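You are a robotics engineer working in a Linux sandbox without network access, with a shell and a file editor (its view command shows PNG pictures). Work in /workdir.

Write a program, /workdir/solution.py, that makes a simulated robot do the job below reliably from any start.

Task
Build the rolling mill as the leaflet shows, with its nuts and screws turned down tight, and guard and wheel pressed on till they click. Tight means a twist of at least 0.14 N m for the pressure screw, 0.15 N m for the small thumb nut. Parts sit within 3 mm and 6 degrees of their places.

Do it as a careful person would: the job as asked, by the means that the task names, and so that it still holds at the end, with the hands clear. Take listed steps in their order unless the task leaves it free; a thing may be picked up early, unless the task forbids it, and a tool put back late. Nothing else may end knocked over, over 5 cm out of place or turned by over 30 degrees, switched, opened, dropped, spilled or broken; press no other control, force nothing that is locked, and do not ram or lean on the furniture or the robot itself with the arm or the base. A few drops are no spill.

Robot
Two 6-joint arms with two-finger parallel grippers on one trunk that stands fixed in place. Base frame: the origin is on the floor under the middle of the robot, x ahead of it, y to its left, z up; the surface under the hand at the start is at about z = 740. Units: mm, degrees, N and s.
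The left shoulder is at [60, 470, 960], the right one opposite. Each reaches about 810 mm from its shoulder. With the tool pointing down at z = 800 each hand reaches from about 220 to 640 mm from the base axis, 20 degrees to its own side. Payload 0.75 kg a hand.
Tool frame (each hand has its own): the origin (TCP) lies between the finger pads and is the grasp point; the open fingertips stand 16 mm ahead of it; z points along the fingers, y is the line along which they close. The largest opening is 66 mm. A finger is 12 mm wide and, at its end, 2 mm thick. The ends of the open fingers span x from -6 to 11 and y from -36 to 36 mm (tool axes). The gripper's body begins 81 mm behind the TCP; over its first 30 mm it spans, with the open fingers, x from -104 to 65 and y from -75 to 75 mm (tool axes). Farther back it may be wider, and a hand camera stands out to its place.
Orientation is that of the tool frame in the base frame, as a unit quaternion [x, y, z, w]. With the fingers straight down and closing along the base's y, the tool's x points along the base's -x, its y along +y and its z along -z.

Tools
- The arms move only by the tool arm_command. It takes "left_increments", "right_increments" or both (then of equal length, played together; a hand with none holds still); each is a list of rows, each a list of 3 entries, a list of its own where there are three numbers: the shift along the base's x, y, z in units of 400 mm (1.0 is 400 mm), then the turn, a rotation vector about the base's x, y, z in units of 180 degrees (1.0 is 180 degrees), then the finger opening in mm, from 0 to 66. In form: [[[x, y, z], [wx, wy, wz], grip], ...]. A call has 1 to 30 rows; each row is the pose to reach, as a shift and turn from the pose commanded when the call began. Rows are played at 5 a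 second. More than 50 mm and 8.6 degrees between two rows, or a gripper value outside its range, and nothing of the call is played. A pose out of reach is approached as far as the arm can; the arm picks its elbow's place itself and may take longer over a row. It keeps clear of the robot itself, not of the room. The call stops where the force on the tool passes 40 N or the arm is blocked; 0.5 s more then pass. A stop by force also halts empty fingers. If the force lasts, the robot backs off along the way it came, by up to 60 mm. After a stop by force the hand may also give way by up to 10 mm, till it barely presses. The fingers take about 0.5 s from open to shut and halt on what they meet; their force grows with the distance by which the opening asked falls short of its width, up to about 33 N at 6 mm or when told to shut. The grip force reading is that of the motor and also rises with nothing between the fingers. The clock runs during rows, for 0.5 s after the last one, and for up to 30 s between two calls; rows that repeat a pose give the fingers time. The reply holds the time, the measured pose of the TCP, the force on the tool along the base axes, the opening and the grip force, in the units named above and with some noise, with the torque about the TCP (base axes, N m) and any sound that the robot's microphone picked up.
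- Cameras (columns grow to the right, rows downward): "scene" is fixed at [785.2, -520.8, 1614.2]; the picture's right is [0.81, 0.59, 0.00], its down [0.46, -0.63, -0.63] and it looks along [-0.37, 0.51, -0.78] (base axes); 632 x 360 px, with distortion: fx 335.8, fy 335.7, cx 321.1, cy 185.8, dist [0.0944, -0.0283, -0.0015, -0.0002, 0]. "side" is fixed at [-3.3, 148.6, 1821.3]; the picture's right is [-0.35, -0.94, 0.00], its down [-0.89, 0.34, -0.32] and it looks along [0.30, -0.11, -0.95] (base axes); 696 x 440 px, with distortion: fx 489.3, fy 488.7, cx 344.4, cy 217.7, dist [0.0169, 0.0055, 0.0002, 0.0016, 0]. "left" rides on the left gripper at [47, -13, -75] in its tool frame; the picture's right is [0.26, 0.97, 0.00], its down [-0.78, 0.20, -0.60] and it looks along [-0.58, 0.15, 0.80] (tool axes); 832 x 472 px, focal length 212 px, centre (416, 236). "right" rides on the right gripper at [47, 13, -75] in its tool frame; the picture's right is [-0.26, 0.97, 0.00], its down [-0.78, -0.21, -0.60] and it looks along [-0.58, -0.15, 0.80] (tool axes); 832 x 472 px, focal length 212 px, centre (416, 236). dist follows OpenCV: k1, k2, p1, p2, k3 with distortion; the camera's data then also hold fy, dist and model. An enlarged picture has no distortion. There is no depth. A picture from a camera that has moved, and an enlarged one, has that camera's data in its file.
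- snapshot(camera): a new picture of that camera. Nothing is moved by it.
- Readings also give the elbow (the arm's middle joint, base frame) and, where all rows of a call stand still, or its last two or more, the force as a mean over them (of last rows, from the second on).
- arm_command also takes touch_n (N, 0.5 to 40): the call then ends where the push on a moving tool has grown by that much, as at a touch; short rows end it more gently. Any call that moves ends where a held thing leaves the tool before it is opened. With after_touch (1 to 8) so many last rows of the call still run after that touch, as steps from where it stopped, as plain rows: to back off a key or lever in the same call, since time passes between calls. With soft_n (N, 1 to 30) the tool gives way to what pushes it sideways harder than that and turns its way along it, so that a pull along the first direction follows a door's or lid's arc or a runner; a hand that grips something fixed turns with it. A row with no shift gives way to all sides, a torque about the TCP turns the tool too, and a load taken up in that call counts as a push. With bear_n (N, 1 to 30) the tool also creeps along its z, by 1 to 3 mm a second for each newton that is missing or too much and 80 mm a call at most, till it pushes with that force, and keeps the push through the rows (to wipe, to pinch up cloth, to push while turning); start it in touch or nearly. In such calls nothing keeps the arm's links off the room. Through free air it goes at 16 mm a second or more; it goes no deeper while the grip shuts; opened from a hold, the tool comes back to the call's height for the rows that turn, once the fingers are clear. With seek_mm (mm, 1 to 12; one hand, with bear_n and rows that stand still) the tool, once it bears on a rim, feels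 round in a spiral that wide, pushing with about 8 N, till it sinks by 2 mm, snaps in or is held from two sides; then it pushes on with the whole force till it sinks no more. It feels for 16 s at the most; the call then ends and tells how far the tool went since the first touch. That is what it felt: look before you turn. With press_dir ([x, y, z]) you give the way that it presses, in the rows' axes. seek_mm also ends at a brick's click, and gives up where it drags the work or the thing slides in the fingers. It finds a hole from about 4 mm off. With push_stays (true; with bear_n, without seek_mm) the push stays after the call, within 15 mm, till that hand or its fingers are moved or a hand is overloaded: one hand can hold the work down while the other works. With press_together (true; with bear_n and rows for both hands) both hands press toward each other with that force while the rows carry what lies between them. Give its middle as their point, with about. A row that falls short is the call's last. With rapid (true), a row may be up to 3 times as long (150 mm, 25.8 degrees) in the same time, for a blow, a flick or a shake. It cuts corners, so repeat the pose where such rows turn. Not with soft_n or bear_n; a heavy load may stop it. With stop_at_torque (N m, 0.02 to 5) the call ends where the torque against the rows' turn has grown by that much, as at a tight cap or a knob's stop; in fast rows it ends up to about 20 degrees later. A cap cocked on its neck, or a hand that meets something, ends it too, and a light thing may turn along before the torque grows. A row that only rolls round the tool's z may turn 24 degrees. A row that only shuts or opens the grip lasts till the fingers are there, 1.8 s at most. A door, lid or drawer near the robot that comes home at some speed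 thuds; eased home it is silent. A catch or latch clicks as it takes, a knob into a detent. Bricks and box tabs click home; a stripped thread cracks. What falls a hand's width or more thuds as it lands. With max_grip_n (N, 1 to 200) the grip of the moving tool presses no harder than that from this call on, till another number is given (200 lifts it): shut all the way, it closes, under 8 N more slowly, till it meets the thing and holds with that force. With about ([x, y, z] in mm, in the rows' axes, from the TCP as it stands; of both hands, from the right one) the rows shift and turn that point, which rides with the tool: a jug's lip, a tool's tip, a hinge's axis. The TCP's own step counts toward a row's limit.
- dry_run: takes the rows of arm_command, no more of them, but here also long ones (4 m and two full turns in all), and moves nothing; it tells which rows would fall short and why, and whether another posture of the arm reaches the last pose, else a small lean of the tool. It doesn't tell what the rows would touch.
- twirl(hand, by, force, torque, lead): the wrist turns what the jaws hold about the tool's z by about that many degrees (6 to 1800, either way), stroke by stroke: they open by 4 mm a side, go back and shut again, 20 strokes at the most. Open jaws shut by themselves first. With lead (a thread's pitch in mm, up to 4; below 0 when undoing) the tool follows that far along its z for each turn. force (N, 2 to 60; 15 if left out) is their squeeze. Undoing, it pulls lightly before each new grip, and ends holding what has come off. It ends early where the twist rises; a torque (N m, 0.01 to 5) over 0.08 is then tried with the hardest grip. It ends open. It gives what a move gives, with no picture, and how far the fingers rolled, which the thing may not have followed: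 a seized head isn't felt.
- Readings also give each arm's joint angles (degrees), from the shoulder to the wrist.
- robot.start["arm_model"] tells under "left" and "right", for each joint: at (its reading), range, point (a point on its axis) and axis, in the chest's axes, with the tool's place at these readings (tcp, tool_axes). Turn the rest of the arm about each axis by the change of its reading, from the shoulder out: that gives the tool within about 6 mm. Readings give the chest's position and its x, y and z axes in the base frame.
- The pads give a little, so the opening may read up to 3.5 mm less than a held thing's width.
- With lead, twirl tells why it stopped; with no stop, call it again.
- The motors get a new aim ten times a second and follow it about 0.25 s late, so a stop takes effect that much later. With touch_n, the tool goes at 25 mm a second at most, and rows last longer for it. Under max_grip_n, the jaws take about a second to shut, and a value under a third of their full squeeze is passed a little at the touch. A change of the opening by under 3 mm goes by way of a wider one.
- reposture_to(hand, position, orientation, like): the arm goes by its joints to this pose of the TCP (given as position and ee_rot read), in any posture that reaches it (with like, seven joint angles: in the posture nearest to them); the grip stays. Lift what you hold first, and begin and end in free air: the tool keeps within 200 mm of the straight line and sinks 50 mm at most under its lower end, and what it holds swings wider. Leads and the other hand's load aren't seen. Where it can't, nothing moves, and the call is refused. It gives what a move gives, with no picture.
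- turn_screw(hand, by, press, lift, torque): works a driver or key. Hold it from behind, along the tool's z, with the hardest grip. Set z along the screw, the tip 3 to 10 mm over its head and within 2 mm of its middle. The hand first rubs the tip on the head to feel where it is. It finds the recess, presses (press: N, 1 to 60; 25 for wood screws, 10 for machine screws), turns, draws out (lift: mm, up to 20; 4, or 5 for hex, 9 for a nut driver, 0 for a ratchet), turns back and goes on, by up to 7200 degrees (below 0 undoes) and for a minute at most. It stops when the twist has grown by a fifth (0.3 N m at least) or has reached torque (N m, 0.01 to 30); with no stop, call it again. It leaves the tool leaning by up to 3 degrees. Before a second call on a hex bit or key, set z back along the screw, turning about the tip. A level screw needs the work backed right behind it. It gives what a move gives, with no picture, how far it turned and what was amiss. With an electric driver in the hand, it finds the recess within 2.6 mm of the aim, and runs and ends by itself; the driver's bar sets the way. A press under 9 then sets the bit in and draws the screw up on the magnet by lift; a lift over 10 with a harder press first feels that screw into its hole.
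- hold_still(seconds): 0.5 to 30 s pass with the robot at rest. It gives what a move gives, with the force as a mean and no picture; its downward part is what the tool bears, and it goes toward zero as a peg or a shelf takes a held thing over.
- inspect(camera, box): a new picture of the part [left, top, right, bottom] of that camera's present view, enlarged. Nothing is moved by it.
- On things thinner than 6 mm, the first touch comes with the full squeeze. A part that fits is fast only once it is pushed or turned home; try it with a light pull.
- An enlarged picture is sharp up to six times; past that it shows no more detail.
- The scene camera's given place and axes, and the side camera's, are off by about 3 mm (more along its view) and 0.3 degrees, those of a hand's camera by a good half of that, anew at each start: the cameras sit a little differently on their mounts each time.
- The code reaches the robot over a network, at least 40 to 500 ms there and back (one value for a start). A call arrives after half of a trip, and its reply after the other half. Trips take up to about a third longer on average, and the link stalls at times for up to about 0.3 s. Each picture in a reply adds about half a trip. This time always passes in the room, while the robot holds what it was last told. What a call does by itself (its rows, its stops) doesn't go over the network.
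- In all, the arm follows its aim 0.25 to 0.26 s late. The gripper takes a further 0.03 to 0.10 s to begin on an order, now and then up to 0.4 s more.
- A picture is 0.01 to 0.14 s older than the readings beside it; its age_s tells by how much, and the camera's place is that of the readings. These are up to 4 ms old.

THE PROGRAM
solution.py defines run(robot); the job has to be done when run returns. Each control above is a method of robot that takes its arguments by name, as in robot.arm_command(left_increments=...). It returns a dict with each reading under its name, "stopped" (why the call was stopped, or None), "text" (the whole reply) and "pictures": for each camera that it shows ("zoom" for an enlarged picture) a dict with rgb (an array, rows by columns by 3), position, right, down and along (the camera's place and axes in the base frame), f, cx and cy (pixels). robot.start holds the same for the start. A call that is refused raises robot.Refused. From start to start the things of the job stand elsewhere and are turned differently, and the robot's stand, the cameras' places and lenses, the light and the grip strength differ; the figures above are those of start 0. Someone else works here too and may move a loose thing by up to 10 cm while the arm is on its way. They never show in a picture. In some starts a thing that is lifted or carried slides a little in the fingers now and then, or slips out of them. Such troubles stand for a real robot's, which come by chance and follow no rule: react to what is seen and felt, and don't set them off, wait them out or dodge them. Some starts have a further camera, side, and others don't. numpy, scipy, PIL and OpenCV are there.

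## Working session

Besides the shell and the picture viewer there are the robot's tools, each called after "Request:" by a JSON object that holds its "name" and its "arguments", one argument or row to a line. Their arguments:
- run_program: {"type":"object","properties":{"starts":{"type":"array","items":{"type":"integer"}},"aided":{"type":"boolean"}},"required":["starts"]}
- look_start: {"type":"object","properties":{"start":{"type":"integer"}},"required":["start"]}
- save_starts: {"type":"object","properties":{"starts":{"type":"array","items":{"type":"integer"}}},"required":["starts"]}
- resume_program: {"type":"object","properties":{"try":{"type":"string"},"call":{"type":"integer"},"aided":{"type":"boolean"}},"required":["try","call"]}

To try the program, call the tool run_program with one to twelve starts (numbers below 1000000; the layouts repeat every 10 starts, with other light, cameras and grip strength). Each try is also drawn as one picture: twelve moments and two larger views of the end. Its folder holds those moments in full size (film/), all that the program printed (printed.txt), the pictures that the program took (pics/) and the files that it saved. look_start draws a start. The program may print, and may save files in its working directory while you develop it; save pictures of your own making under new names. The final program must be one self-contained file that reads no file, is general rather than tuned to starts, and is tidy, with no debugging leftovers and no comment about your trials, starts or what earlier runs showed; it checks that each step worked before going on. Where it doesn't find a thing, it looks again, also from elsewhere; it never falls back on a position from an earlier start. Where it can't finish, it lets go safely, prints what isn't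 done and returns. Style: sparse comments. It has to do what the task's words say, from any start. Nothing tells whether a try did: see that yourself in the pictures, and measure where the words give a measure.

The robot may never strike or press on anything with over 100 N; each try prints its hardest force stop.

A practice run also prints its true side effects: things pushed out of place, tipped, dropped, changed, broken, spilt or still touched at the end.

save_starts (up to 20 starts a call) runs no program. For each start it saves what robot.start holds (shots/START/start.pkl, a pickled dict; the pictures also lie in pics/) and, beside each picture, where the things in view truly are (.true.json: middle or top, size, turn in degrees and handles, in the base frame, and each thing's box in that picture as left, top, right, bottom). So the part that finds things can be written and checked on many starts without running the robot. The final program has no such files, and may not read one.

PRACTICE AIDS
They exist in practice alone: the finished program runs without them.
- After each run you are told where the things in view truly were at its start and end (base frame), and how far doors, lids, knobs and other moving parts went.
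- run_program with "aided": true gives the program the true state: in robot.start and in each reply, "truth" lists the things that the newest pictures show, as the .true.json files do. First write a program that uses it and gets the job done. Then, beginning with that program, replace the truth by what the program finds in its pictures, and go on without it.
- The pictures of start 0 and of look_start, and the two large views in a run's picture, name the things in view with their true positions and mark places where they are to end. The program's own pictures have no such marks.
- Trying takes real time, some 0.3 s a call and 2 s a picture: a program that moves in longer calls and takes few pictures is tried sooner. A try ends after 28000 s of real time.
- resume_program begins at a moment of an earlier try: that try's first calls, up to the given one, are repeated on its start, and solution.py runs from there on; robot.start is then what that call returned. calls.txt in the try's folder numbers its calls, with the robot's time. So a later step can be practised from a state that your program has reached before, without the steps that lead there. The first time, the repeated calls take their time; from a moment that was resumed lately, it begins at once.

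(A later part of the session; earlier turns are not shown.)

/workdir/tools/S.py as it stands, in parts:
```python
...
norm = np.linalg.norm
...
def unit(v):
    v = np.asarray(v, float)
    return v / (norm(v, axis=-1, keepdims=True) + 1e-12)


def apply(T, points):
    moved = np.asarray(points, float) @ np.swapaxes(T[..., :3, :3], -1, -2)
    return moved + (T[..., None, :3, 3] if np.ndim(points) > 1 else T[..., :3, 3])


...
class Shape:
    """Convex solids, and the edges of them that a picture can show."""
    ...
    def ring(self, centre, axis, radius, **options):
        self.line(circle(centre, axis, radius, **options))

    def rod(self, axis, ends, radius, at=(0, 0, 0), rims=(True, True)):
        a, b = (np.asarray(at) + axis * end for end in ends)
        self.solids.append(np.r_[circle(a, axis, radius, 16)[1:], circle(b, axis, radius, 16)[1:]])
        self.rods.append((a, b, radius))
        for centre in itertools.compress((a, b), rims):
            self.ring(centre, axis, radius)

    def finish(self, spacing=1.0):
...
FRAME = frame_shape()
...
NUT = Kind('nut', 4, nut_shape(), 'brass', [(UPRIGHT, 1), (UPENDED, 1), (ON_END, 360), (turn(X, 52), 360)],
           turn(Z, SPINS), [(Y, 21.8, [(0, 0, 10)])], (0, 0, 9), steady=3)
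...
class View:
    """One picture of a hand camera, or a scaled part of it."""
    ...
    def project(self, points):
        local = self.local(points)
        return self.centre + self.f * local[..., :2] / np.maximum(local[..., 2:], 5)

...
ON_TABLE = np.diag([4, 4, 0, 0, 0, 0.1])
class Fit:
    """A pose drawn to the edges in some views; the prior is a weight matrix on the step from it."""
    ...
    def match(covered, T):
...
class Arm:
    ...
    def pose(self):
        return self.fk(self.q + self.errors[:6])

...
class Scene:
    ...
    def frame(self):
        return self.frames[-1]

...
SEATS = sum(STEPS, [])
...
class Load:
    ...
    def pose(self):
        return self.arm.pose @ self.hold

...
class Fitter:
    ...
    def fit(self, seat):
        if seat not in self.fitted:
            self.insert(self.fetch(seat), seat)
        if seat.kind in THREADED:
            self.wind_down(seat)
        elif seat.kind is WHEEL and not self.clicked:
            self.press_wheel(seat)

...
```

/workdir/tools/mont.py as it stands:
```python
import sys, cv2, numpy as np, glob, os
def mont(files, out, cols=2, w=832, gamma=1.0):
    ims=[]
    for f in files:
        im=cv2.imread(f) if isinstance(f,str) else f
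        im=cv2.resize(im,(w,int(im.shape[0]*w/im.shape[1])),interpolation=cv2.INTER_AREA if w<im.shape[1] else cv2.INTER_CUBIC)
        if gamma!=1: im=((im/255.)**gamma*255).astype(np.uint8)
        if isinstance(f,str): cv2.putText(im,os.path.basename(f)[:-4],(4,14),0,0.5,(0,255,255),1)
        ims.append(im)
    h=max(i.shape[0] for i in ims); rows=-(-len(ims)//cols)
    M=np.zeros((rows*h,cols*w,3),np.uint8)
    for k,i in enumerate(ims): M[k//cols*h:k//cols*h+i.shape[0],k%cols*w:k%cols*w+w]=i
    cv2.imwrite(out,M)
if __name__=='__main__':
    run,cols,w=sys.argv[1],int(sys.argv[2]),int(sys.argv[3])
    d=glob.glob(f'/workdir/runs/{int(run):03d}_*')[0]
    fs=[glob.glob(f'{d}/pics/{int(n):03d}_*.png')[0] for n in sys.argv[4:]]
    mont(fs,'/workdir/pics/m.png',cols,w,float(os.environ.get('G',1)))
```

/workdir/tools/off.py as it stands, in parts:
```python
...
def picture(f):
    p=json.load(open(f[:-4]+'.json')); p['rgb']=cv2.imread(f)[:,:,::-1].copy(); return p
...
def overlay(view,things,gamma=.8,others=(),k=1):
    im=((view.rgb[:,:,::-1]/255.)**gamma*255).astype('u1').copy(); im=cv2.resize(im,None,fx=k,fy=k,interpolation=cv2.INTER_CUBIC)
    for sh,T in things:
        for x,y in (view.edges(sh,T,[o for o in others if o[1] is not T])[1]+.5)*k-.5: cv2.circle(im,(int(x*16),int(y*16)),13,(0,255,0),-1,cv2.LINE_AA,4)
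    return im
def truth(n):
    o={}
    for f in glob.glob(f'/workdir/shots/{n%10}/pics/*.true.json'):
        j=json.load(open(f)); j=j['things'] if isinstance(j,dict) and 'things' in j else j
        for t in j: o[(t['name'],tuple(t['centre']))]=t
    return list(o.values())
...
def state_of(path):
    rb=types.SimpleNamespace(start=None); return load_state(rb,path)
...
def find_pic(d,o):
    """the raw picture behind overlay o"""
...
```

```bash
cd /workdir; grep -h -A12 "^pick" runs/036_start*/log.txt | grep -E "^pick|  gap" | sed 's/  */ /g; s/\[ /[/g' | awk '/^pick/{if(l)print l; l=$0; next} {l=l" G "$2} END{print l}' | sed -E 's/cost.*tilt/tilt/; s/askew//; s/^pick //' | sort -k2,2 -s | cut -c1-100
```

```text
left double bearing [308.66 310.52 757.22] tilt 19.93 open 37.00 25.00  0
left double bearing [336.73 491.6 756.66] tilt 30.09 open 37.00 25.00  0
left double bearing [373.13 215.4 762.45] tilt 2.19 open 37.00 25.00  0
left double bearing [474.31 477.57 753.37] tilt 40.11 open 45.20 33.20  0
left double bearing [497.45 534.55 761.88] tilt 40.11 open 37.00 25.00  0
left double bearing [350. 136.64 756.16] tilt 0.21 open 37.00 25.00  0
left double bearing [395.11 485.48 761.79] tilt 6.94 open 37.00 25.00  0
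left double bearing [634.64 506.25 754.33] tilt 30.18 open 54.00 42.00  0
left double bearing [377.13 583.08 757.94] tilt 0.16 open 37.00 25.00  0
right feed table [497.96 -155.28 783.75] tilt 19.62 open 55.80 43.80  0
right feed table [448.22 -402.03 774.57] tilt 50.67 open 55.80 43.80  0
right feed table [356.18 -12.54 772.65] tilt 0.67 open 55.80 43.80  0
right feed table [498.36 -534.33 772.31] tilt 18.74 open 55.80 43.80  0
right feed table [317.81 -391.09 771.4 ] tilt 29.69 open 55.80 43.80  0
left feed table [413.84 -14.48 772.32] tilt 20.07 open 55.80 43.80  0
right feed table [549.22 -248.49 781.6 ] tilt 0.61 open 55.80 43.80  0
right feed table [370.88 -83.4 772.83] tilt 30.59 open 55.80 43.80  0
left guard [598.36 53.16 790.5 ] tilt 50.03 open 61.00 49.00  0
right guard [510.54 -16.76 791.66] tilt 40.15 open 61.00 49.00  0
right guard [355.6 -254.92 798.96] tilt 40.51 open 32.40 20.40  0
left guard [535.29 65.37 790.17] tilt 30.30 open 61.00 49.00  0
left guard [524.02 75.42 790.32] tilt 30.34 open 61.00 49.00  0
left guard [520.5 77.81 790.45] tilt 30.25 open 61.00 49.00  0
left guard [521.41 77.48 790.07] tilt 30.31 open 61.00 49.00  0
left guard [521.26 77.74 790.27] tilt 30.24 open 61.00 49.00  0
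left guard [391.4 72.3 789.66] tilt 28.52 open 61.00 49.00  0
left guard [473.08 534.41 791.23] tilt 40.00 open 32.40 20.40  0
left guard [493.13 547.74 791.04] tilt 39.84 open 32.40 20.40  0
left guard [583.31 27.75 789.75] tilt 39.94 open 32.40 20.40  0
left guard [582.6 30.29 789.72] tilt 39.96 open 32.40 20.40  0
left guard [584.25 27.11 789.48] tilt 39.91 open 32.40 20.40  0
left half bearing [312.41 94.05 746.48] tilt 1.01 open 37.00 25  0
left half bearing [496.73 535.39 747.39] tilt 10.75 open 37.00 25  0
left half bearing [334.08 249.23 752.2 ] tilt 32.56 open 37.00 25  0
left half bearing [440.73 383.56 754.16] tilt 22.13 open 37.00 25  0
left half bearing [368.73 383.14 755.3 ] tilt 29.21 open 37.00 25  0
left half bearing [550.23 172.08 747.12] tilt 30.18 open 37.00 25  0
left half bearing [548. 187.91 747.28] tilt 10.04 open 37.00 25  0
left half bearing [440.08 299.55 756.52] tilt 0.07 open 37.00 25  0
left half bearing [380.4 405.38 754.06] tilt 22.45 open 37.00 25  0
left half bearing [452.57 401.21 755.54] tilt 29.20 open 37.00 25  0
left half bearing [452.95 400.98 756.06] tilt 28.91 open 37.00 25  0
left half bearing [447.41 120.24 747.71] tilt 39.53 open 37.00 25  0
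left half bearing [399.71 244.43 755.27] tilt 39.59 open 37.00 25  0
left half bearing [375.99 579.54 759.96] tilt 49.94 open 37.00 25  0
left half bearing [390.42 154.55 746.71] tilt 10.47 open 37.00 25  0
left half bearing [388.93 581.86 748.61] tilt 40.34 open 37.00 25  0
left half bearing [494.02 429.7 755.81] tilt 29.22 open 37.00 25  0
left half bearing [494.02 429.75 755.44] tilt 29.08 open 37.00 25  0
left half bearing [493.78 429.75 755.6 ] tilt 29.05 open 37.00 25  0
left half bearing [388.34 584.05 760.31] tilt 39.92 open 37.00 25  0
left half bearing [362.59 277.23 745.68] tilt 3.87 open 37.00 25  0
left half bearing [416. 430.79 757. ] tilt 0.39 open 37.00 25  0
left long roller [513.31 311.18 774.5 ] tilt 15.81 open 44.00 32  0
left long roller [519.41 325.39 774.5 ] tilt 8.50 open 44.00 32  0
left long roller [561.4 256.61 774.38] tilt 11.84 open 44.00 32  0
left long roller [560.82 260.56 774.07] tilt 12.30 open 44.00 32  0
left long roller [560.86 359.03 775.45] tilt 11.83 open 44.00 32  0
right nut [392.48 -62.46 752.55] tilt 28.28 open 33.80 21.80  0
left nut [323.43 159.01 751.51] tilt 17.63 open 33.80 21.80  0
left nut [500.87 531.15 751.35] tilt 1.95 open 33.80 21.80  0
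right nut [388.23 -186.77 760.86] tilt 2.33 open 33.80 21.80  0
right nut [372.34 -445.51 752.15] tilt 2.57 open 33.80 21.80  0
right nut [298.68 -161.98 750.73] tilt 2.24 open 33.80 21.80  0
right nut [452.61 -420.91 749.84] tilt 1.98 open 33.80 21.80  0
right nut [459.46 -419.91 749.66] tilt 2.37 open 33.80 21.80  0
right nut [304. -134.71 750.41] tilt 2.25 open 33.80 21.80  0
right nut [540.76 -81.83 753.82] tilt 24.67 open 29.80 21.80  0
left nut [390.32 -84.8 749.21] tilt 38.09 open 33.80 21.80  0
right nut [526.41 -369.81 750.13] tilt 18.95 open 33.80 21.80  0
left nut [369.19 10.64 750.05] tilt 2.12 open 33.80 21.80  0
right nut [401.35 -356.31 748.45] tilt 28.74 open 33.80 21.80  0
left nut [366.26 6.72 749.79] tilt 2.75 open 33.80 21.80  0
right nut [356.2 -302.45 750.31] tilt 28.06 open 33.80 21.80  0
left nut [367.55 9.9 749.86] tilt 2.34 open 33.80 21.80  0
left nut [423.22 -24.14 754.75] tilt 13.70 open 33.80 21.80  0
left nut [362.68 -8.4 752.93] tilt 52.79 open 33.80 21.80  0
left nut [384.41 -7.78 749.05] tilt 41.43 open 33.80 21.80  0
right nut [412.74 -21.41 751.91] tilt 17.87 open 33.80 21.80  0
left nut [368.23 16.09 749.88] tilt 2.18 open 33.80 21.80  0
left pressure screw [301.86 -149.57 769.58] tilt 28.90 open 41.40 29.40  0
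left pressure screw [498.47 534.44 769.78] tilt 0.36 open 41.40 29.40  0
right pressure screw [320.5 -258.29 770.85] tilt 1.19 open 41.40 29.40  0
right pressure screw [365.89 108.87 770.66] tilt 39.09 open 41.40 29.40  0
right pressure screw [377.16 -581.18 767.9 ] tilt 0.44 open 41.40 29.40  0
right pressure screw [600.87 -5.19 769.59] tilt 50.43 open 41.40 29.40  0
left pressure screw [329.88 162.43 769.68] tilt 0.24 open 41.40 29.40  0
left pressure screw [398.89 73.17 769.3 ] tilt 9.72 open 41.40 29.40  0
left pressure screw [593.85 -61.41 776.91] tilt 59.96 open 61.40 29.40  12
left pressure screw [402.99 569.83 770.81] tilt 0.19 open 41.40 29.40  0
right pressure screw [547.47 -178.47 778.29] tilt 29.13 open 41.40 29.40  0
left pressure screw [497.74 6.14 768.49] tilt 19.56 open 41.40 29.40  0
left pressure screw [402.26 568.96 770.69] tilt 1.24 open 41.40 29.40  0
left short roller [573.45 325.63 774.77] tilt 0.92 open 44.00 32  0
left short roller [580.32 336.8 774.28] tilt 8.49 open 44.00 32  0
left short roller [621.17 372.85 773.86] tilt 8.51 open 44.00 32  0
right wheel [573.69 -303.96 796.82] tilt 9.71 open 24.20 12.20  0
right wheel [566.47 -312.28 794.09] tilt 4.18 open 24.20 12.20  0
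right wheel [616.75 -256.75 795.73] tilt 34.16 open 24.20 12.20  0
right yoke [448.66 -265.89 765.68] tilt 28.41 open 32.00 20  0
right yoke [448.6 -316.85 767.56] tilt 9.76 open 32.00 20  0
right yoke [604.55 -402.17 745.86] tilt 2.96 open 32.00 20  0
right yoke [426.61 -149.22 756.7 ] tilt 40.55 open 32.00 20  0
right yoke [499.25 -534.98 746.43] tilt 31.38 open 32.00 20  0
right yoke [498.63 -534.47 746.11] tilt 31.72 open 32.00 20  0
right yoke [498.78 -534.55 746.48] tilt 31.54 open 32.00 20  0
right yoke [499.02 -534.47 746.34] tilt 31.44 open 32.00 20  0
right yoke [482.16 -313. 750.73] tilt 44.21 open 32.00 20  0
```

```bash
cd /workdir/tools; python3 - <<'EOF'
from off import *
for t in truth(0):
    if any(w in t['name'] for w in ('nut','screw','yoke','half')): print(t['name'],t.get('size'),t['centre'])
EOF
grep -n -B1 -E "^gauge (nut|pressure|yoke)" ../runs/036_start3[019]/log.txt | grep -v '^--' | sed 's/  */ /g; s/\[ /[/g; s/.*036_start//' | awk 'NR%2{o=$NF;next}{print substr($0,1,2),o,$2,$(NF-2)}' | tr '\n' ';'
```

```text
half bearing [25.0, 42.0, 16.0] [308.0, 93.0, 748.0]
half bearing [25.0, 42.0, 16.0] [443.0, 380.0, 757.0]
cheek yoke [20.0, 92.0, 18.0] [440.0, -267.0, 766.0]
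half bearing [25.0, 42.0, 16.0] [329.0, 247.0, 753.0]
half bearing [25.0, 42.0, 16.0] [371.0, 380.0, 757.0]
cheek yoke [20.0, 92.0, 18.0] [440.0, -319.0, 766.0]
pressure screw [30.0, 30.0, 61.0] [313.0, -259.0, 770.0]
small thumb nut [22.0, 22.0, 15.0] [382.0, -188.0, 756.0]
small thumb nut [22.0, 22.0, 15.0] [364.0, -448.0, 747.0]
30 [o105] yoke ];30 [o112] yoke 0.89];30 [o122] nut 9.24];30 [o125] nut 0.59];30 [o141] nut 7.41];30 [o144] nut 4.85];30 [o147] nut 0.92];30 [o164] nut 5.61];30 [o167] nut 2.65];30 [o177] pressure 7.97];30 [o180] pressure -0.14];30 [o190] pressure 9.67];30 [o193] pressure 4.31];31 [o209] yoke 1.94];31 [o231] nut 5.24];31 [o234] nut 0.63];31 [o270] nut 5.71];31 [o273] nut 1.28];31 [o276] nut ];31 [o285] pressure 7.38];31 [o288] pressure 0.71];31 [o298] pressure 0.07];31 [o301] pressure ];31 [o304] pressure ];31 [o307] pressure 4.42];31 [o310] pressure 3.14];39 [o209] nut 6.95];39 [o212] nut 0.87];39 [o225] nut 5.96];39 [o228] nut 0.87];39 [o238] nut 6.17];39 [o241] nut 1.16];39 [o256] nut 5.97];39 [o259] nut 2.31];39 [o269] pressure -0.99];39 [o272] pressure -2.27];39 [o275] pressure 0.71];39 [o278] pressure 0.18];39 [o291] pressure 1.11];39 [o294] pressure 1.65];39 [o297] pressure 1.81];39 [o300] pressure 23.28];39 [o303] pressure 22.45];
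```

```bash
cd /workdir/tools; cat > t22.py <<'EOF'
from off import *
np.set_printoptions(linewidth=200,suppress=True,precision=2)
def nut(r=10.9,h=15,c=5):
    s=Shape(); s.rod(Z,(c,h),r); s.rod(Z,(0,c),7)
    for z in (0,h): s.ring((0,0,z),Z,3.4,count=16)
    return s.finish(.6)
ims=[]
for st,os_ in ((30,(125,147,167)),(31,(234,273)),(39,(212,228,241,259))):
    d=f'/workdir/runs/036_start{st}'; f=state_of(d+'/end.pkl'); sc=f.scene
    for o in os_:
        fz=find_pic(d,o); n=int(os.path.basename(fz).split('_')[0]); fs=[glob.glob(f'{d}/pics/{k:03d}_*.png')[0] for k in (n-2,n-1,n)]
        arm=sc.arms[0 if 'left' in fs[0][-10:] else 1]; arm.gap=66 if 1 else 0
        vs=[View(picture(x),arm) for x in fs]
        oth=[(p.kind.shape,sc.frame@p.seat) for p in sc.parts if p.seat is not None]
        fr=Fit(FRAME,sc.frame,vs[:1],6,oth,ON_TABLE); fr=Fit(FRAME,fr.pose,vs[:2],1.5,oth,ON_TABLE)
        v=vs[2]; seat=min((s for s in SEATS if s.kind is NUT),key=lambda s:norm(v.project(apply(fr.pose@s.pose,(0,0,10)))-(416,236)))
        T=fr.pose@seat.pose; fit=Fit(NUT.shape,T,[v],3,[(FRAME,fr.pose)],np.diag([1,1,1,0,0,0])*3.)
        off=fit.pose[:3,3]-T[:3,3]; ray=T[:3,3]+10*Z-v.pose[:3,3]; u=unit(ray)
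        t=-(off[:2]@u[:2])/(u[:2]@u[:2]); print(st,o,arm.name,'fr %.2f'%fr.score,'nut %.2f'%fit.score,'off(tool)',off@v.tool[:3,:3],'depth corr %.1f of %.0f = %.3f'%(t,norm(ray),t/norm(ray)),'then',off+t*u)
        im=overlay(v,[(NUT.shape,fit.pose)]); c=v.project(apply(fit.pose,(0,0,8))).astype(int); ims.append(np.hstack([x[max(c[1]-150,0):c[1]+150,max(c[0]-150,0):c[0]+150] for x in (overlay(v,[]),im)]))
mont(ims[::3]+ims[1:2],'/workdir/pics/m.png',2,600)
EOF
python3 t22.py
```

```text
30 125 left fr 0.80 nut 0.84 off(tool) [ 1.15 -0.33 -3.07] depth corr 3.2 of 129 = 0.025 then [-0.01  0.    0.06]
30 147 right fr 0.82 nut 0.77 off(tool) [ 0.88  0.65 -3.15] depth corr 2.8 of 130 = 0.022 then [-0.07 -0.36  0.52]
30 167 right fr 0.73 nut 0.80 off(tool) [ 2.21  0.08 -6.99] depth corr 5.5 of 122 = 0.045 then [-0.08  0.6   1.89]
31 234 right fr 0.80 nut 0.83 off(tool) [ 1.76  0.02 -3.81] depth corr 4.4 of 134 = 0.033 then [ 0.02  0.37 -0.22]
31 273 right fr 0.86 nut 0.83 off(tool) [ 2.06  0.37 -4.78] depth corr 5.2 of 130 = 0.040 then [-0.09  0.15  0.01]
39 212 left fr 0.79 nut 0.82 off(tool) [ 1.2  -0.6  -3.36] depth corr 3.8 of 133 = 0.028 then [ 0.29  0.1  -0.17]
39 228 left fr 0.75 nut 0.79 off(tool) [ 1.22 -0.57 -3.3 ] depth corr 3.8 of 132 = 0.028 then [ 0.27  0.03 -0.22]
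39 241 left fr 0.60 nut 0.79 off(tool) [ 1.74 -0.46 -5.58] depth corr 5.2 of 134 = 0.039 then [-0.05 -0.    0.67]
39 259 left fr 0.64 nut 0.83 off(tool) [ 1.49 -0.52 -5.42] depth corr 4.6 of 135 = 0.034 then [0.15 0.03 1.14]
```

View /workdir/pics/m.png

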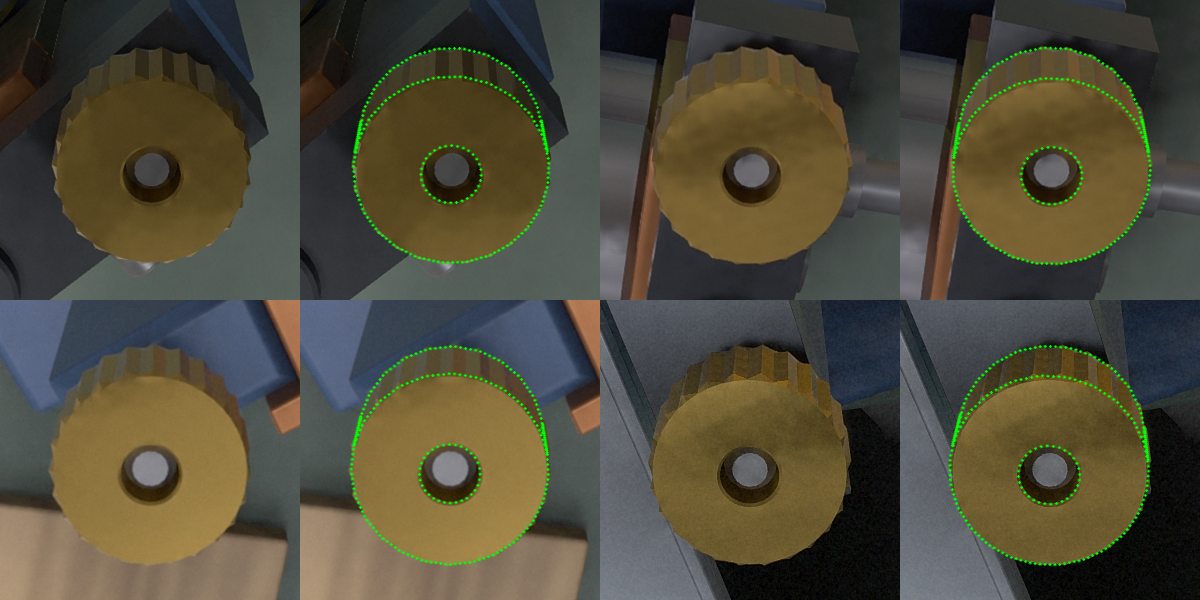

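```bash
cd /workdir; grep -c "^pick" runs/0{25,26,27,28,29,30,31,32,33,34,35,36}_start*/log.txt 2>/dev/null | sed 's/runs.//; s/.log.txt//' | tr '\n' ' '; echo; grep -H -B4 "not in the fingers" runs/0*/log.txt | grep -E "pick|TROUBLE|held|EXC" | sed 's/runs.//; s/.log.txt//; s/  */ /g' | cut -c1-150; grep -h "^TROUBLE" runs/036*/log.txt | sort | uniq -c | sort -rn; grep -h "  held" runs/036*/log.txt | sed 's/  */ /g; s/\[ /[/g' | awk '{gsub(/[\[\]]/,""); n=NF; printf "%s %.0f/%.0f; ", substr($2,1,4), sqrt($(n-6)^2+$(n-5)^2+$(n-4)^2), sqrt($(n-3)^2+$(n-2)^2+$(n-1)^2)}'
```

```text
025_start25:8 026_start25:1 027_start25:1 028_start25:2 029_start25:2 030_start25:3 031_start25:2 032_start25:3 033_start25:8 034_start25:5 035_start25:4 036_start30:24 036_start31:36 036_start33:10 036_start39:38 
033_start25:TROUBLE the double bearing is not in the fingers
034_start25:TROUBLE the wheel is not in the fingers
036_start31:TROUBLE the half bearing is not in the fingers
036_start31-STOP right 2236.40 stopped in row 4 (right hand): the held thing left the tool; the commanded pose is now the measured one [ 0. -1. 4.8]
036_start31:TROUBLE the nut is not in the fingers
036_start33-STOP left 747.60 stopped in row 5 (left hand): the held thing left the tool; the commanded pose is now the measured one [-5.1 3.4 -0.7]
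036_start33:TROUBLE the long roller is not in the fingers
     15 TROUBLE the right arm met something on its way
     14 TROUBLE the pressure screw does not get tight
     13 TROUBLE there is no way to bring a nut to its place
     10 TROUBLE the wheel does not click
     10 TROUBLE the guard does not go in
      8 TROUBLE there is no way to bring a feed table to its place
      3 TROUBLE the hand met something by the half bearing
      3 TROUBLE the fingers have missed the nut
      2 TROUBLE there is no place to put the long roller down
      2 TROUBLE the yoke is not where it was
      2 TROUBLE the nut does not get tight
      1 TROUBLE there is no grasp for the nut
      1 TROUBLE the pressure screw is not where it was
      1 TROUBLE the nut is not where it was
      1 TROUBLE the nut is not in the fingers
      1 TROUBLE the nut does not go in
      1 TROUBLE the long roller is not where it was
      1 TROUBLE the long roller is not in the fingers
      1 TROUBLE the hand met something by the frame
      1 TROUBLE the hand met something by the feed table
      1 TROUBLE the half bearing is not in the fingers
      1 TROUBLE the frame is not where it was
      1 TROUBLE the feed table is not where it was
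```

```bash
cd /workdir; grep -B22 -A6 "wheel is not in the fingers" runs/034_start25/log.txt | grep -v "^ *\[o\|rec " | sed 's/  */ /g; s/\[ /[/g' | cut -c1-150; echo; grep -B8 -A3 "half bearing is not in the fingers" runs/036_start31/log.txt | grep -v "^ *\[o\|rec " | sed 's/  */ /g; s/\[ /[/g' | cut -c1-150; grep -h " held" runs/036*/log.txt | sed 's/  */ /g; s/\[ /[/g' | tr -d '[]' | awk '{n=NF; if ($1=="held") printf "%s %.0f/%.0f; ", substr($2,1,4), sqrt($(n-6)^2+$(n-5)^2+$(n-4)^2), sqrt($(n-3)^2+$(n-2)^2+$(n-1)^2)}'
```

```text
 creep [0.29 0.07 -0.09 -0.74 0.54 -0.93] [-2.3 2.2 -1. ]
 creep [0.22 -0.03 -0.2 0.02 -0.32 0.41] [1. -2.6 0.8]
 creep [0.23 -0.05 -0.14 0.54 0.02 0.28] [0.4 -2.7 1.1]
 creep [-0. -0.01 0.1 0.04 0.29 0.34] [0.9 -2.5 0.6]
 creep [0.09 0.06 0.17 0.14 1.05 -0.78] [-1.5 1.7 0. ]
 creep [-0.14 -0.06 -0.08 0.35 0.56 -1.64] [1.9 -3. -1.1]
 creep [-0.15 0.08 -0.03 0.23 0.37 -0.15] [-1.2 1.7 -0.7]
 engage long roller before [-0.15 0.08 -0.03 0.25 0.4 15.85] in 8.54 of 9 [-0.29 0.05 0.02 0.54 -0.78 5.43] [0.5 0. 0.4]
 in long roller early 0.00 [-0.29 0.04 -0.21 0.29 -1.06 1.73] [-0.6 0.5 3.6]
 frame 0.76 0.60 [-0.07 0.11 -0.5 -1.27 0.87 0.67]
seated long roller 0.56 0.85 [-0.7 -2.46 0.13 -1.31 0.16 2.93]
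route wheel 5.88 right seat 378.80
 examine wheel 0.79 [0.8 0.99 0. 1. ] [-0.1 -1.8 0. -2.17 0.27 1.2 ]
pick right wheel [515.23 -356.59 794.97] cost 0.00 2.72 3.16 tilt 5.98 open 24.20 12.20 askew 0
 creep [-0.19 0.03 -0.07 -0.38 0.63 0.55] [1.7 0.8 4.6]
 creep [-0.11 -0.32 0.51 -0.36 0.18 0.38] [2.4 1.4 5.7]
 creep [-0.1 -0.08 0.41 0.27 -0.31 -0.9 ] [-0.2 0.6 3.8]
 gap 11.70 [-8.2 -1.8 2.2]
TROUBLE the wheel is not in the fingers
lost wheel [516.25 -357.31 836.93]
STOP right 450.90 stopped in row 1 (right hand): the held thing left the tool; the commanded pose is now the measured one [6.5 1.6 3.4]
 settle [0. 0. -0. 0. 0. 0.] [-0.11 0.12 -0.01 -0.5 -0.1 -0.8 ] 451.80
 spot red [524.25 -356.94 750. ] ('wheel', np.float64(0.7299941330249825), array([512.59, -356.48, 793.96]))

 spot dark [594.12 278.72 750. ] None
 spot dark [704.35 261.95 750. ] None
pick left half bearing [550.23 172.08 747.12] cost 0.25 1.32 2.98 tilt 30.18 open 37.00 25 askew 0
 creep [0.08 -0.03 -0.02 0.88 0.28 0.66] [-12.7 5.7 3.4]
 creep [0.15 0.37 -0.1 -1.92 0.15 0.02] [-12.7 5.1 5. ]
 creep [0.19 0.16 -0.29 -0.27 0.09 0.45] [-12.4 5.8 4.5]
 gap 24.50 [-9.1 4.7 5.9]
TROUBLE the half bearing is not in the fingers
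lost half bearing [550.83 171.22 788.71]
STOP left 409.80 stopped in row 2 (left hand): the held thing left the tool; the commanded pose is now the measured one [-1.5 0.8 2.9]
 settle [0. -0. 0. 0. 0. 0.] [-0.08 -0.11 -0.04 -0.07 0.05 -0.5 ] 410.80
half 1/2; nut 1/3; half 3/1; half 2/1; long 0/2; doub 3/2; doub 1/1; shor 2/1; half 2/2; half 1/2; feed 1/1; feed 1/0; guar 0/2; guar 0/2; yoke 3/2; yoke 1/0; yoke 1/1; nut 1/2; nut 0/1; nut 0/1; nut 16/1; nut 7/0; nut 6/2; nut 0/1; nut 0/0; nut 0/0; nut 0/0; pres 2/1; pres 1/1; pres 1/4; pres 0/0; whee 2/2; feed 1/2; pres 0/1; half 1/1; half 0/0; half 4/1; long 1/2; doub 1/1; doub 0/0; doub 1/1; doub 2/1; shor 1/1; half 3/3; half 0/0; half 0/0; half 2/1; feed 1/1; feed 0/1; guar 1/1; guar 1/2; guar 0/0; guar 0/0; guar 0/0; guar 0/0; guar 0/0; guar 0/1; guar 4/4; guar 0/0; guar 0/0; guar 0/0; guar 0/0; guar 0/0; guar 0/5; guar 0/2; guar 0/0; guar 0/0; guar 0/0; guar 0/0; guar 0/0; guar 1/1; guar 0/2; guar 0/0; guar 0/0; guar 0/0; guar 0/0; guar 0/0; guar 1/0; guar 0/2; guar 1/0; guar 0/0; guar 0/0; guar 0/0; guar 0/0; guar 0/0; yoke 1/0; yoke 1/0; yoke 3/1; yoke 1/1; yoke 1/1; yoke 1/1; yoke 1/1; nut 1/1; nut 0/1; nut 5/0; nut 5/1; nut 3/1; nut 4/0; nut 3/0; nut 1/0; nut 0/0; nut 4/1; nut 4/1; nut 2/0; pres 0/1; pres 0/1; pres 1/1; whee 10/13; whee 1/4; feed 1/1; pres 1/0; doub 0/1; nut 0/2; feed 1/1; half 0/2; half 0/0; half 1/2; half 17/4; half 0/1; long 0/1; long 17/2; long 1/2; long 15/1; long 21/5; guar 1/1; half 1/1; half 1/2; half 1/2; half 0/2; half 1/0; long 2/2; doub 3/2; doub 0/0; doub 1/1; doub 1/1; doub 0/0; shor 2/2; half 2/2; half 0/0; half 1/1; half 1/0; feed 0/2; feed 2/1; guar 0/2; guar 0/0; guar 1/1; guar 1/1; guar 0/0; guar 1/1; guar 0/1; guar 1/2; guar 1/2; guar 0/0; guar 0/0; guar 0/0; guar 1/1; guar 0/0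; guar 1/2; guar 0/1; guar 0/0; guar 0/0; guar 0/0; guar 1/1; guar 1/1; guar 1/1; guar 1/1; guar 1/1; guar 1/1; guar 1/1; guar 1/0; guar 1/1; guar 0/1; guar 0/0; guar 0/0; guar 0/0; guar 0/0; guar 0/0; guar 1/1; yoke 3/4; nut 0/2; nut 0/2; nut 4/1; nut 1/2; nut 7/1; nut 0/2; nut 0/1; nut 4/7; nut 1/2; nut 0/1; pres 1/3; pres 0/1; pres 1/1; pres 0/1; pres 0/1; whee 1/1; whee 1/4; whee 1/2; 
```

```bash
cd /workdir; grep -h "^gauge" runs/036*/log.txt | sed 's/  */ /g; s/\[ /[/g; s/ \]/]/g; s/pressure screw/screw/; s/ bearing//; s/ roller//; s/ table//' | grep -v "nut\|screw" | python3 -c "
import sys,re
for l in sys.stdin:
    m=re.match(r'gauge (\w+) \[(.*?)\] (\S+) \[(.*?)\] ray (\S+)',l); s=list(map(float,m[2].split())); st=list(map(float,m[4].split()))
    print(f'{m[1][:5]} {max(s):.2f}/{m[3]} h{st[5]:.1f} x{st[3]:.1f} r{float(m[5]):.0f}',end='; ')
"; grep -n "half 17\|held half" runs/036_start33/log.txt | cut -c1-140; grep -n -A1 "examine wheel\|held wheel" runs/036_start3[019]/log.txt | sed 's/.*036_start//; s/  */ /g' | grep -v '^--' | cut -c1-120
```

```text
half 0.64/0.62 h-1.3 x0.0 r16; half 0.62/0.83 h0.2 x-0.0 r4; long 0.57/0.81 h-4.7 x-0.7 r14; doubl 0.85/0.81 h1.0 x0.0 r4; doubl 0.90/0.78 h0.4 x-0.0 r6; short 0.65/0.95 h0.1 x-0.5 r14; half 0.88/0.79 h-3.1 x0.0 r5; half 0.60/1.00 h15.1 x0.0 r9; feed 0.87/1.00 h-0.5 x0.0 r23; yoke 0.46/0.96 h-1.0 x0.0 r38; yoke 0.50/0.96 h0.9 x0.0 r25; wheel 0.41/0.94 h-0.0 x-0.3 r43; wheel 0.42/0.99 h0.0 x-1.5 r40; wheel 0.44/0.99 h0.0 x-1.5 r40; wheel 0.43/1.00 h-0.0 x-1.4 r40; wheel 0.37/0.90 h-0.0 x-2.0 r44; half 0.78/0.55 h0.3 x0.0 r23; half 0.55/0.56 h-1.3 x-0.0 r20; long 0.66/1.00 h2.0 x1.2 r16; doubl 0.81/0.63 h0.5 x0.0 r27; doubl 0.80/0.50 h0.0 x-0.0 r42; short 0.64/0.94 h2.4 x0.2 r23; half 0.65/0.83 h-2.1 x0.0 r4;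 half 0.72/0.82 h-1.6 x0.0 r8; feed 0.73/0.72 h0.2 x0.0 r13; feed 0.90/1.00 h-0.0 x-0.0 r3; yoke 0.76/0.98 h1.9 x-0.0 r11; wheel 0.31/0.94 h0.0 x-0.3 r44; wheel 0.40/0.99 h0.0 x-1.8 r40; wheel 0.29/0.80 h0.0 x3.7 r31; wheel 0.34/0.91 h-0.0 x-0.3 r45; wheel 0.34/0.94 h-0.0 x-0.5 r44; half 0.57/0.48 h23.3 x0.0 r42; half 0.70/0.49 h15.9 x0.0 r54; half 0.88/0.41 h-0.3 x-0.0 r38; half 0.91/0.43 h0.3 x-0.0 r44; long 0.71/0.55 h0.6 x-0.0 r30; doubl 0.77/0.78 h1.1 x0.0 r4; doubl 0.80/0.67 h-0.1 x-0.0 r21; short 0.59/0.91 h-0.5 x-0.2 r16; half 0.72/0.85 h5.1 x-0.0 r18; half 0.85/0.75 h-1.0 x-0.0 r22; feed 0.83/1.00 h-0.1 x0.0 r28; 305: held half bearing 0.86 0.64 [ 0.06 -0.32 0.04 1.57 -0.33 -0.67] 24.50
315: held half bearing 0.86 0.62 [ 0.07 -0.01 -0.04 0.04 -0.01 -0.04] 24.50
345: held half bearing 0.88 0.74 [-0.18 -0.14 -0.69 0.02 -0.55 -1.81] 24.80
361: held half bearing 0.74 0.54 [ 0.01 16.86 -0.04 4.06 -0.46 0.13] 24.80
363: held half bearing 0.74 0.54 [-0. 0.26 -0.12 0.26 0.04 -0.46] 24.80
30/log.txt:1239: examine wheel 0.66 [0.6 0.99 0.24 1. ] [ 0.54 -2.75 -0.32 -3.31 1.58 3.21]
30/log.txt-1240- [o194]
30/log.txt:1246: held wheel 0.67 0.65 [ 0.37 1.72 0.21 2.26 0.27 -0.04] 11.80
30/log.txt-1247- [o195]
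31/log.txt:1610: examine wheel 0.68 [0.72 0.99 0.06 1. ] [ 0.11 -1.19 0.05 -0.77 -0.41 -0.02]
31/log.txt-1611- [o311]
31/log.txt:1619: held wheel 0.80 0.38 [-0.76 9.48 -0.02 12. 0.54 5.7 ] 11.50
31/log.txt-1620- [o312]
31/log.txt:1621: held wheel 0.74 0.55 [ 0.52 0.92 -0.04 4.34 -0.34 0.95] 11.50
31/log.txt-1622- [o313]
39/log.txt:1637: examine wheel 0.78 [0.79 0.98 0. 1. ] [-0.11 -1.2 0.02 0.57 -1.65 1.38]
39/log.txt-1638- [o304]
39/log.txt:1645: held wheel 0.77 0.54 [ 0.31 0.74 -0.4 0.22 0.2 1.27] 11.70
39/log.txt-1646- [o305]
39/log.txt:1655: held wheel 0.77 0.57 [-1.02 0.07 -0.49 3.7 0.88 1.26] 11.70
39/log.txt-1656- [o308]
39/log.txt:1664: held wheel 0.77 0.59 [-0.3 0.7 0.01 2.39 0.22 0.62] 11.70
39/log.txt-1665- [o311]
```

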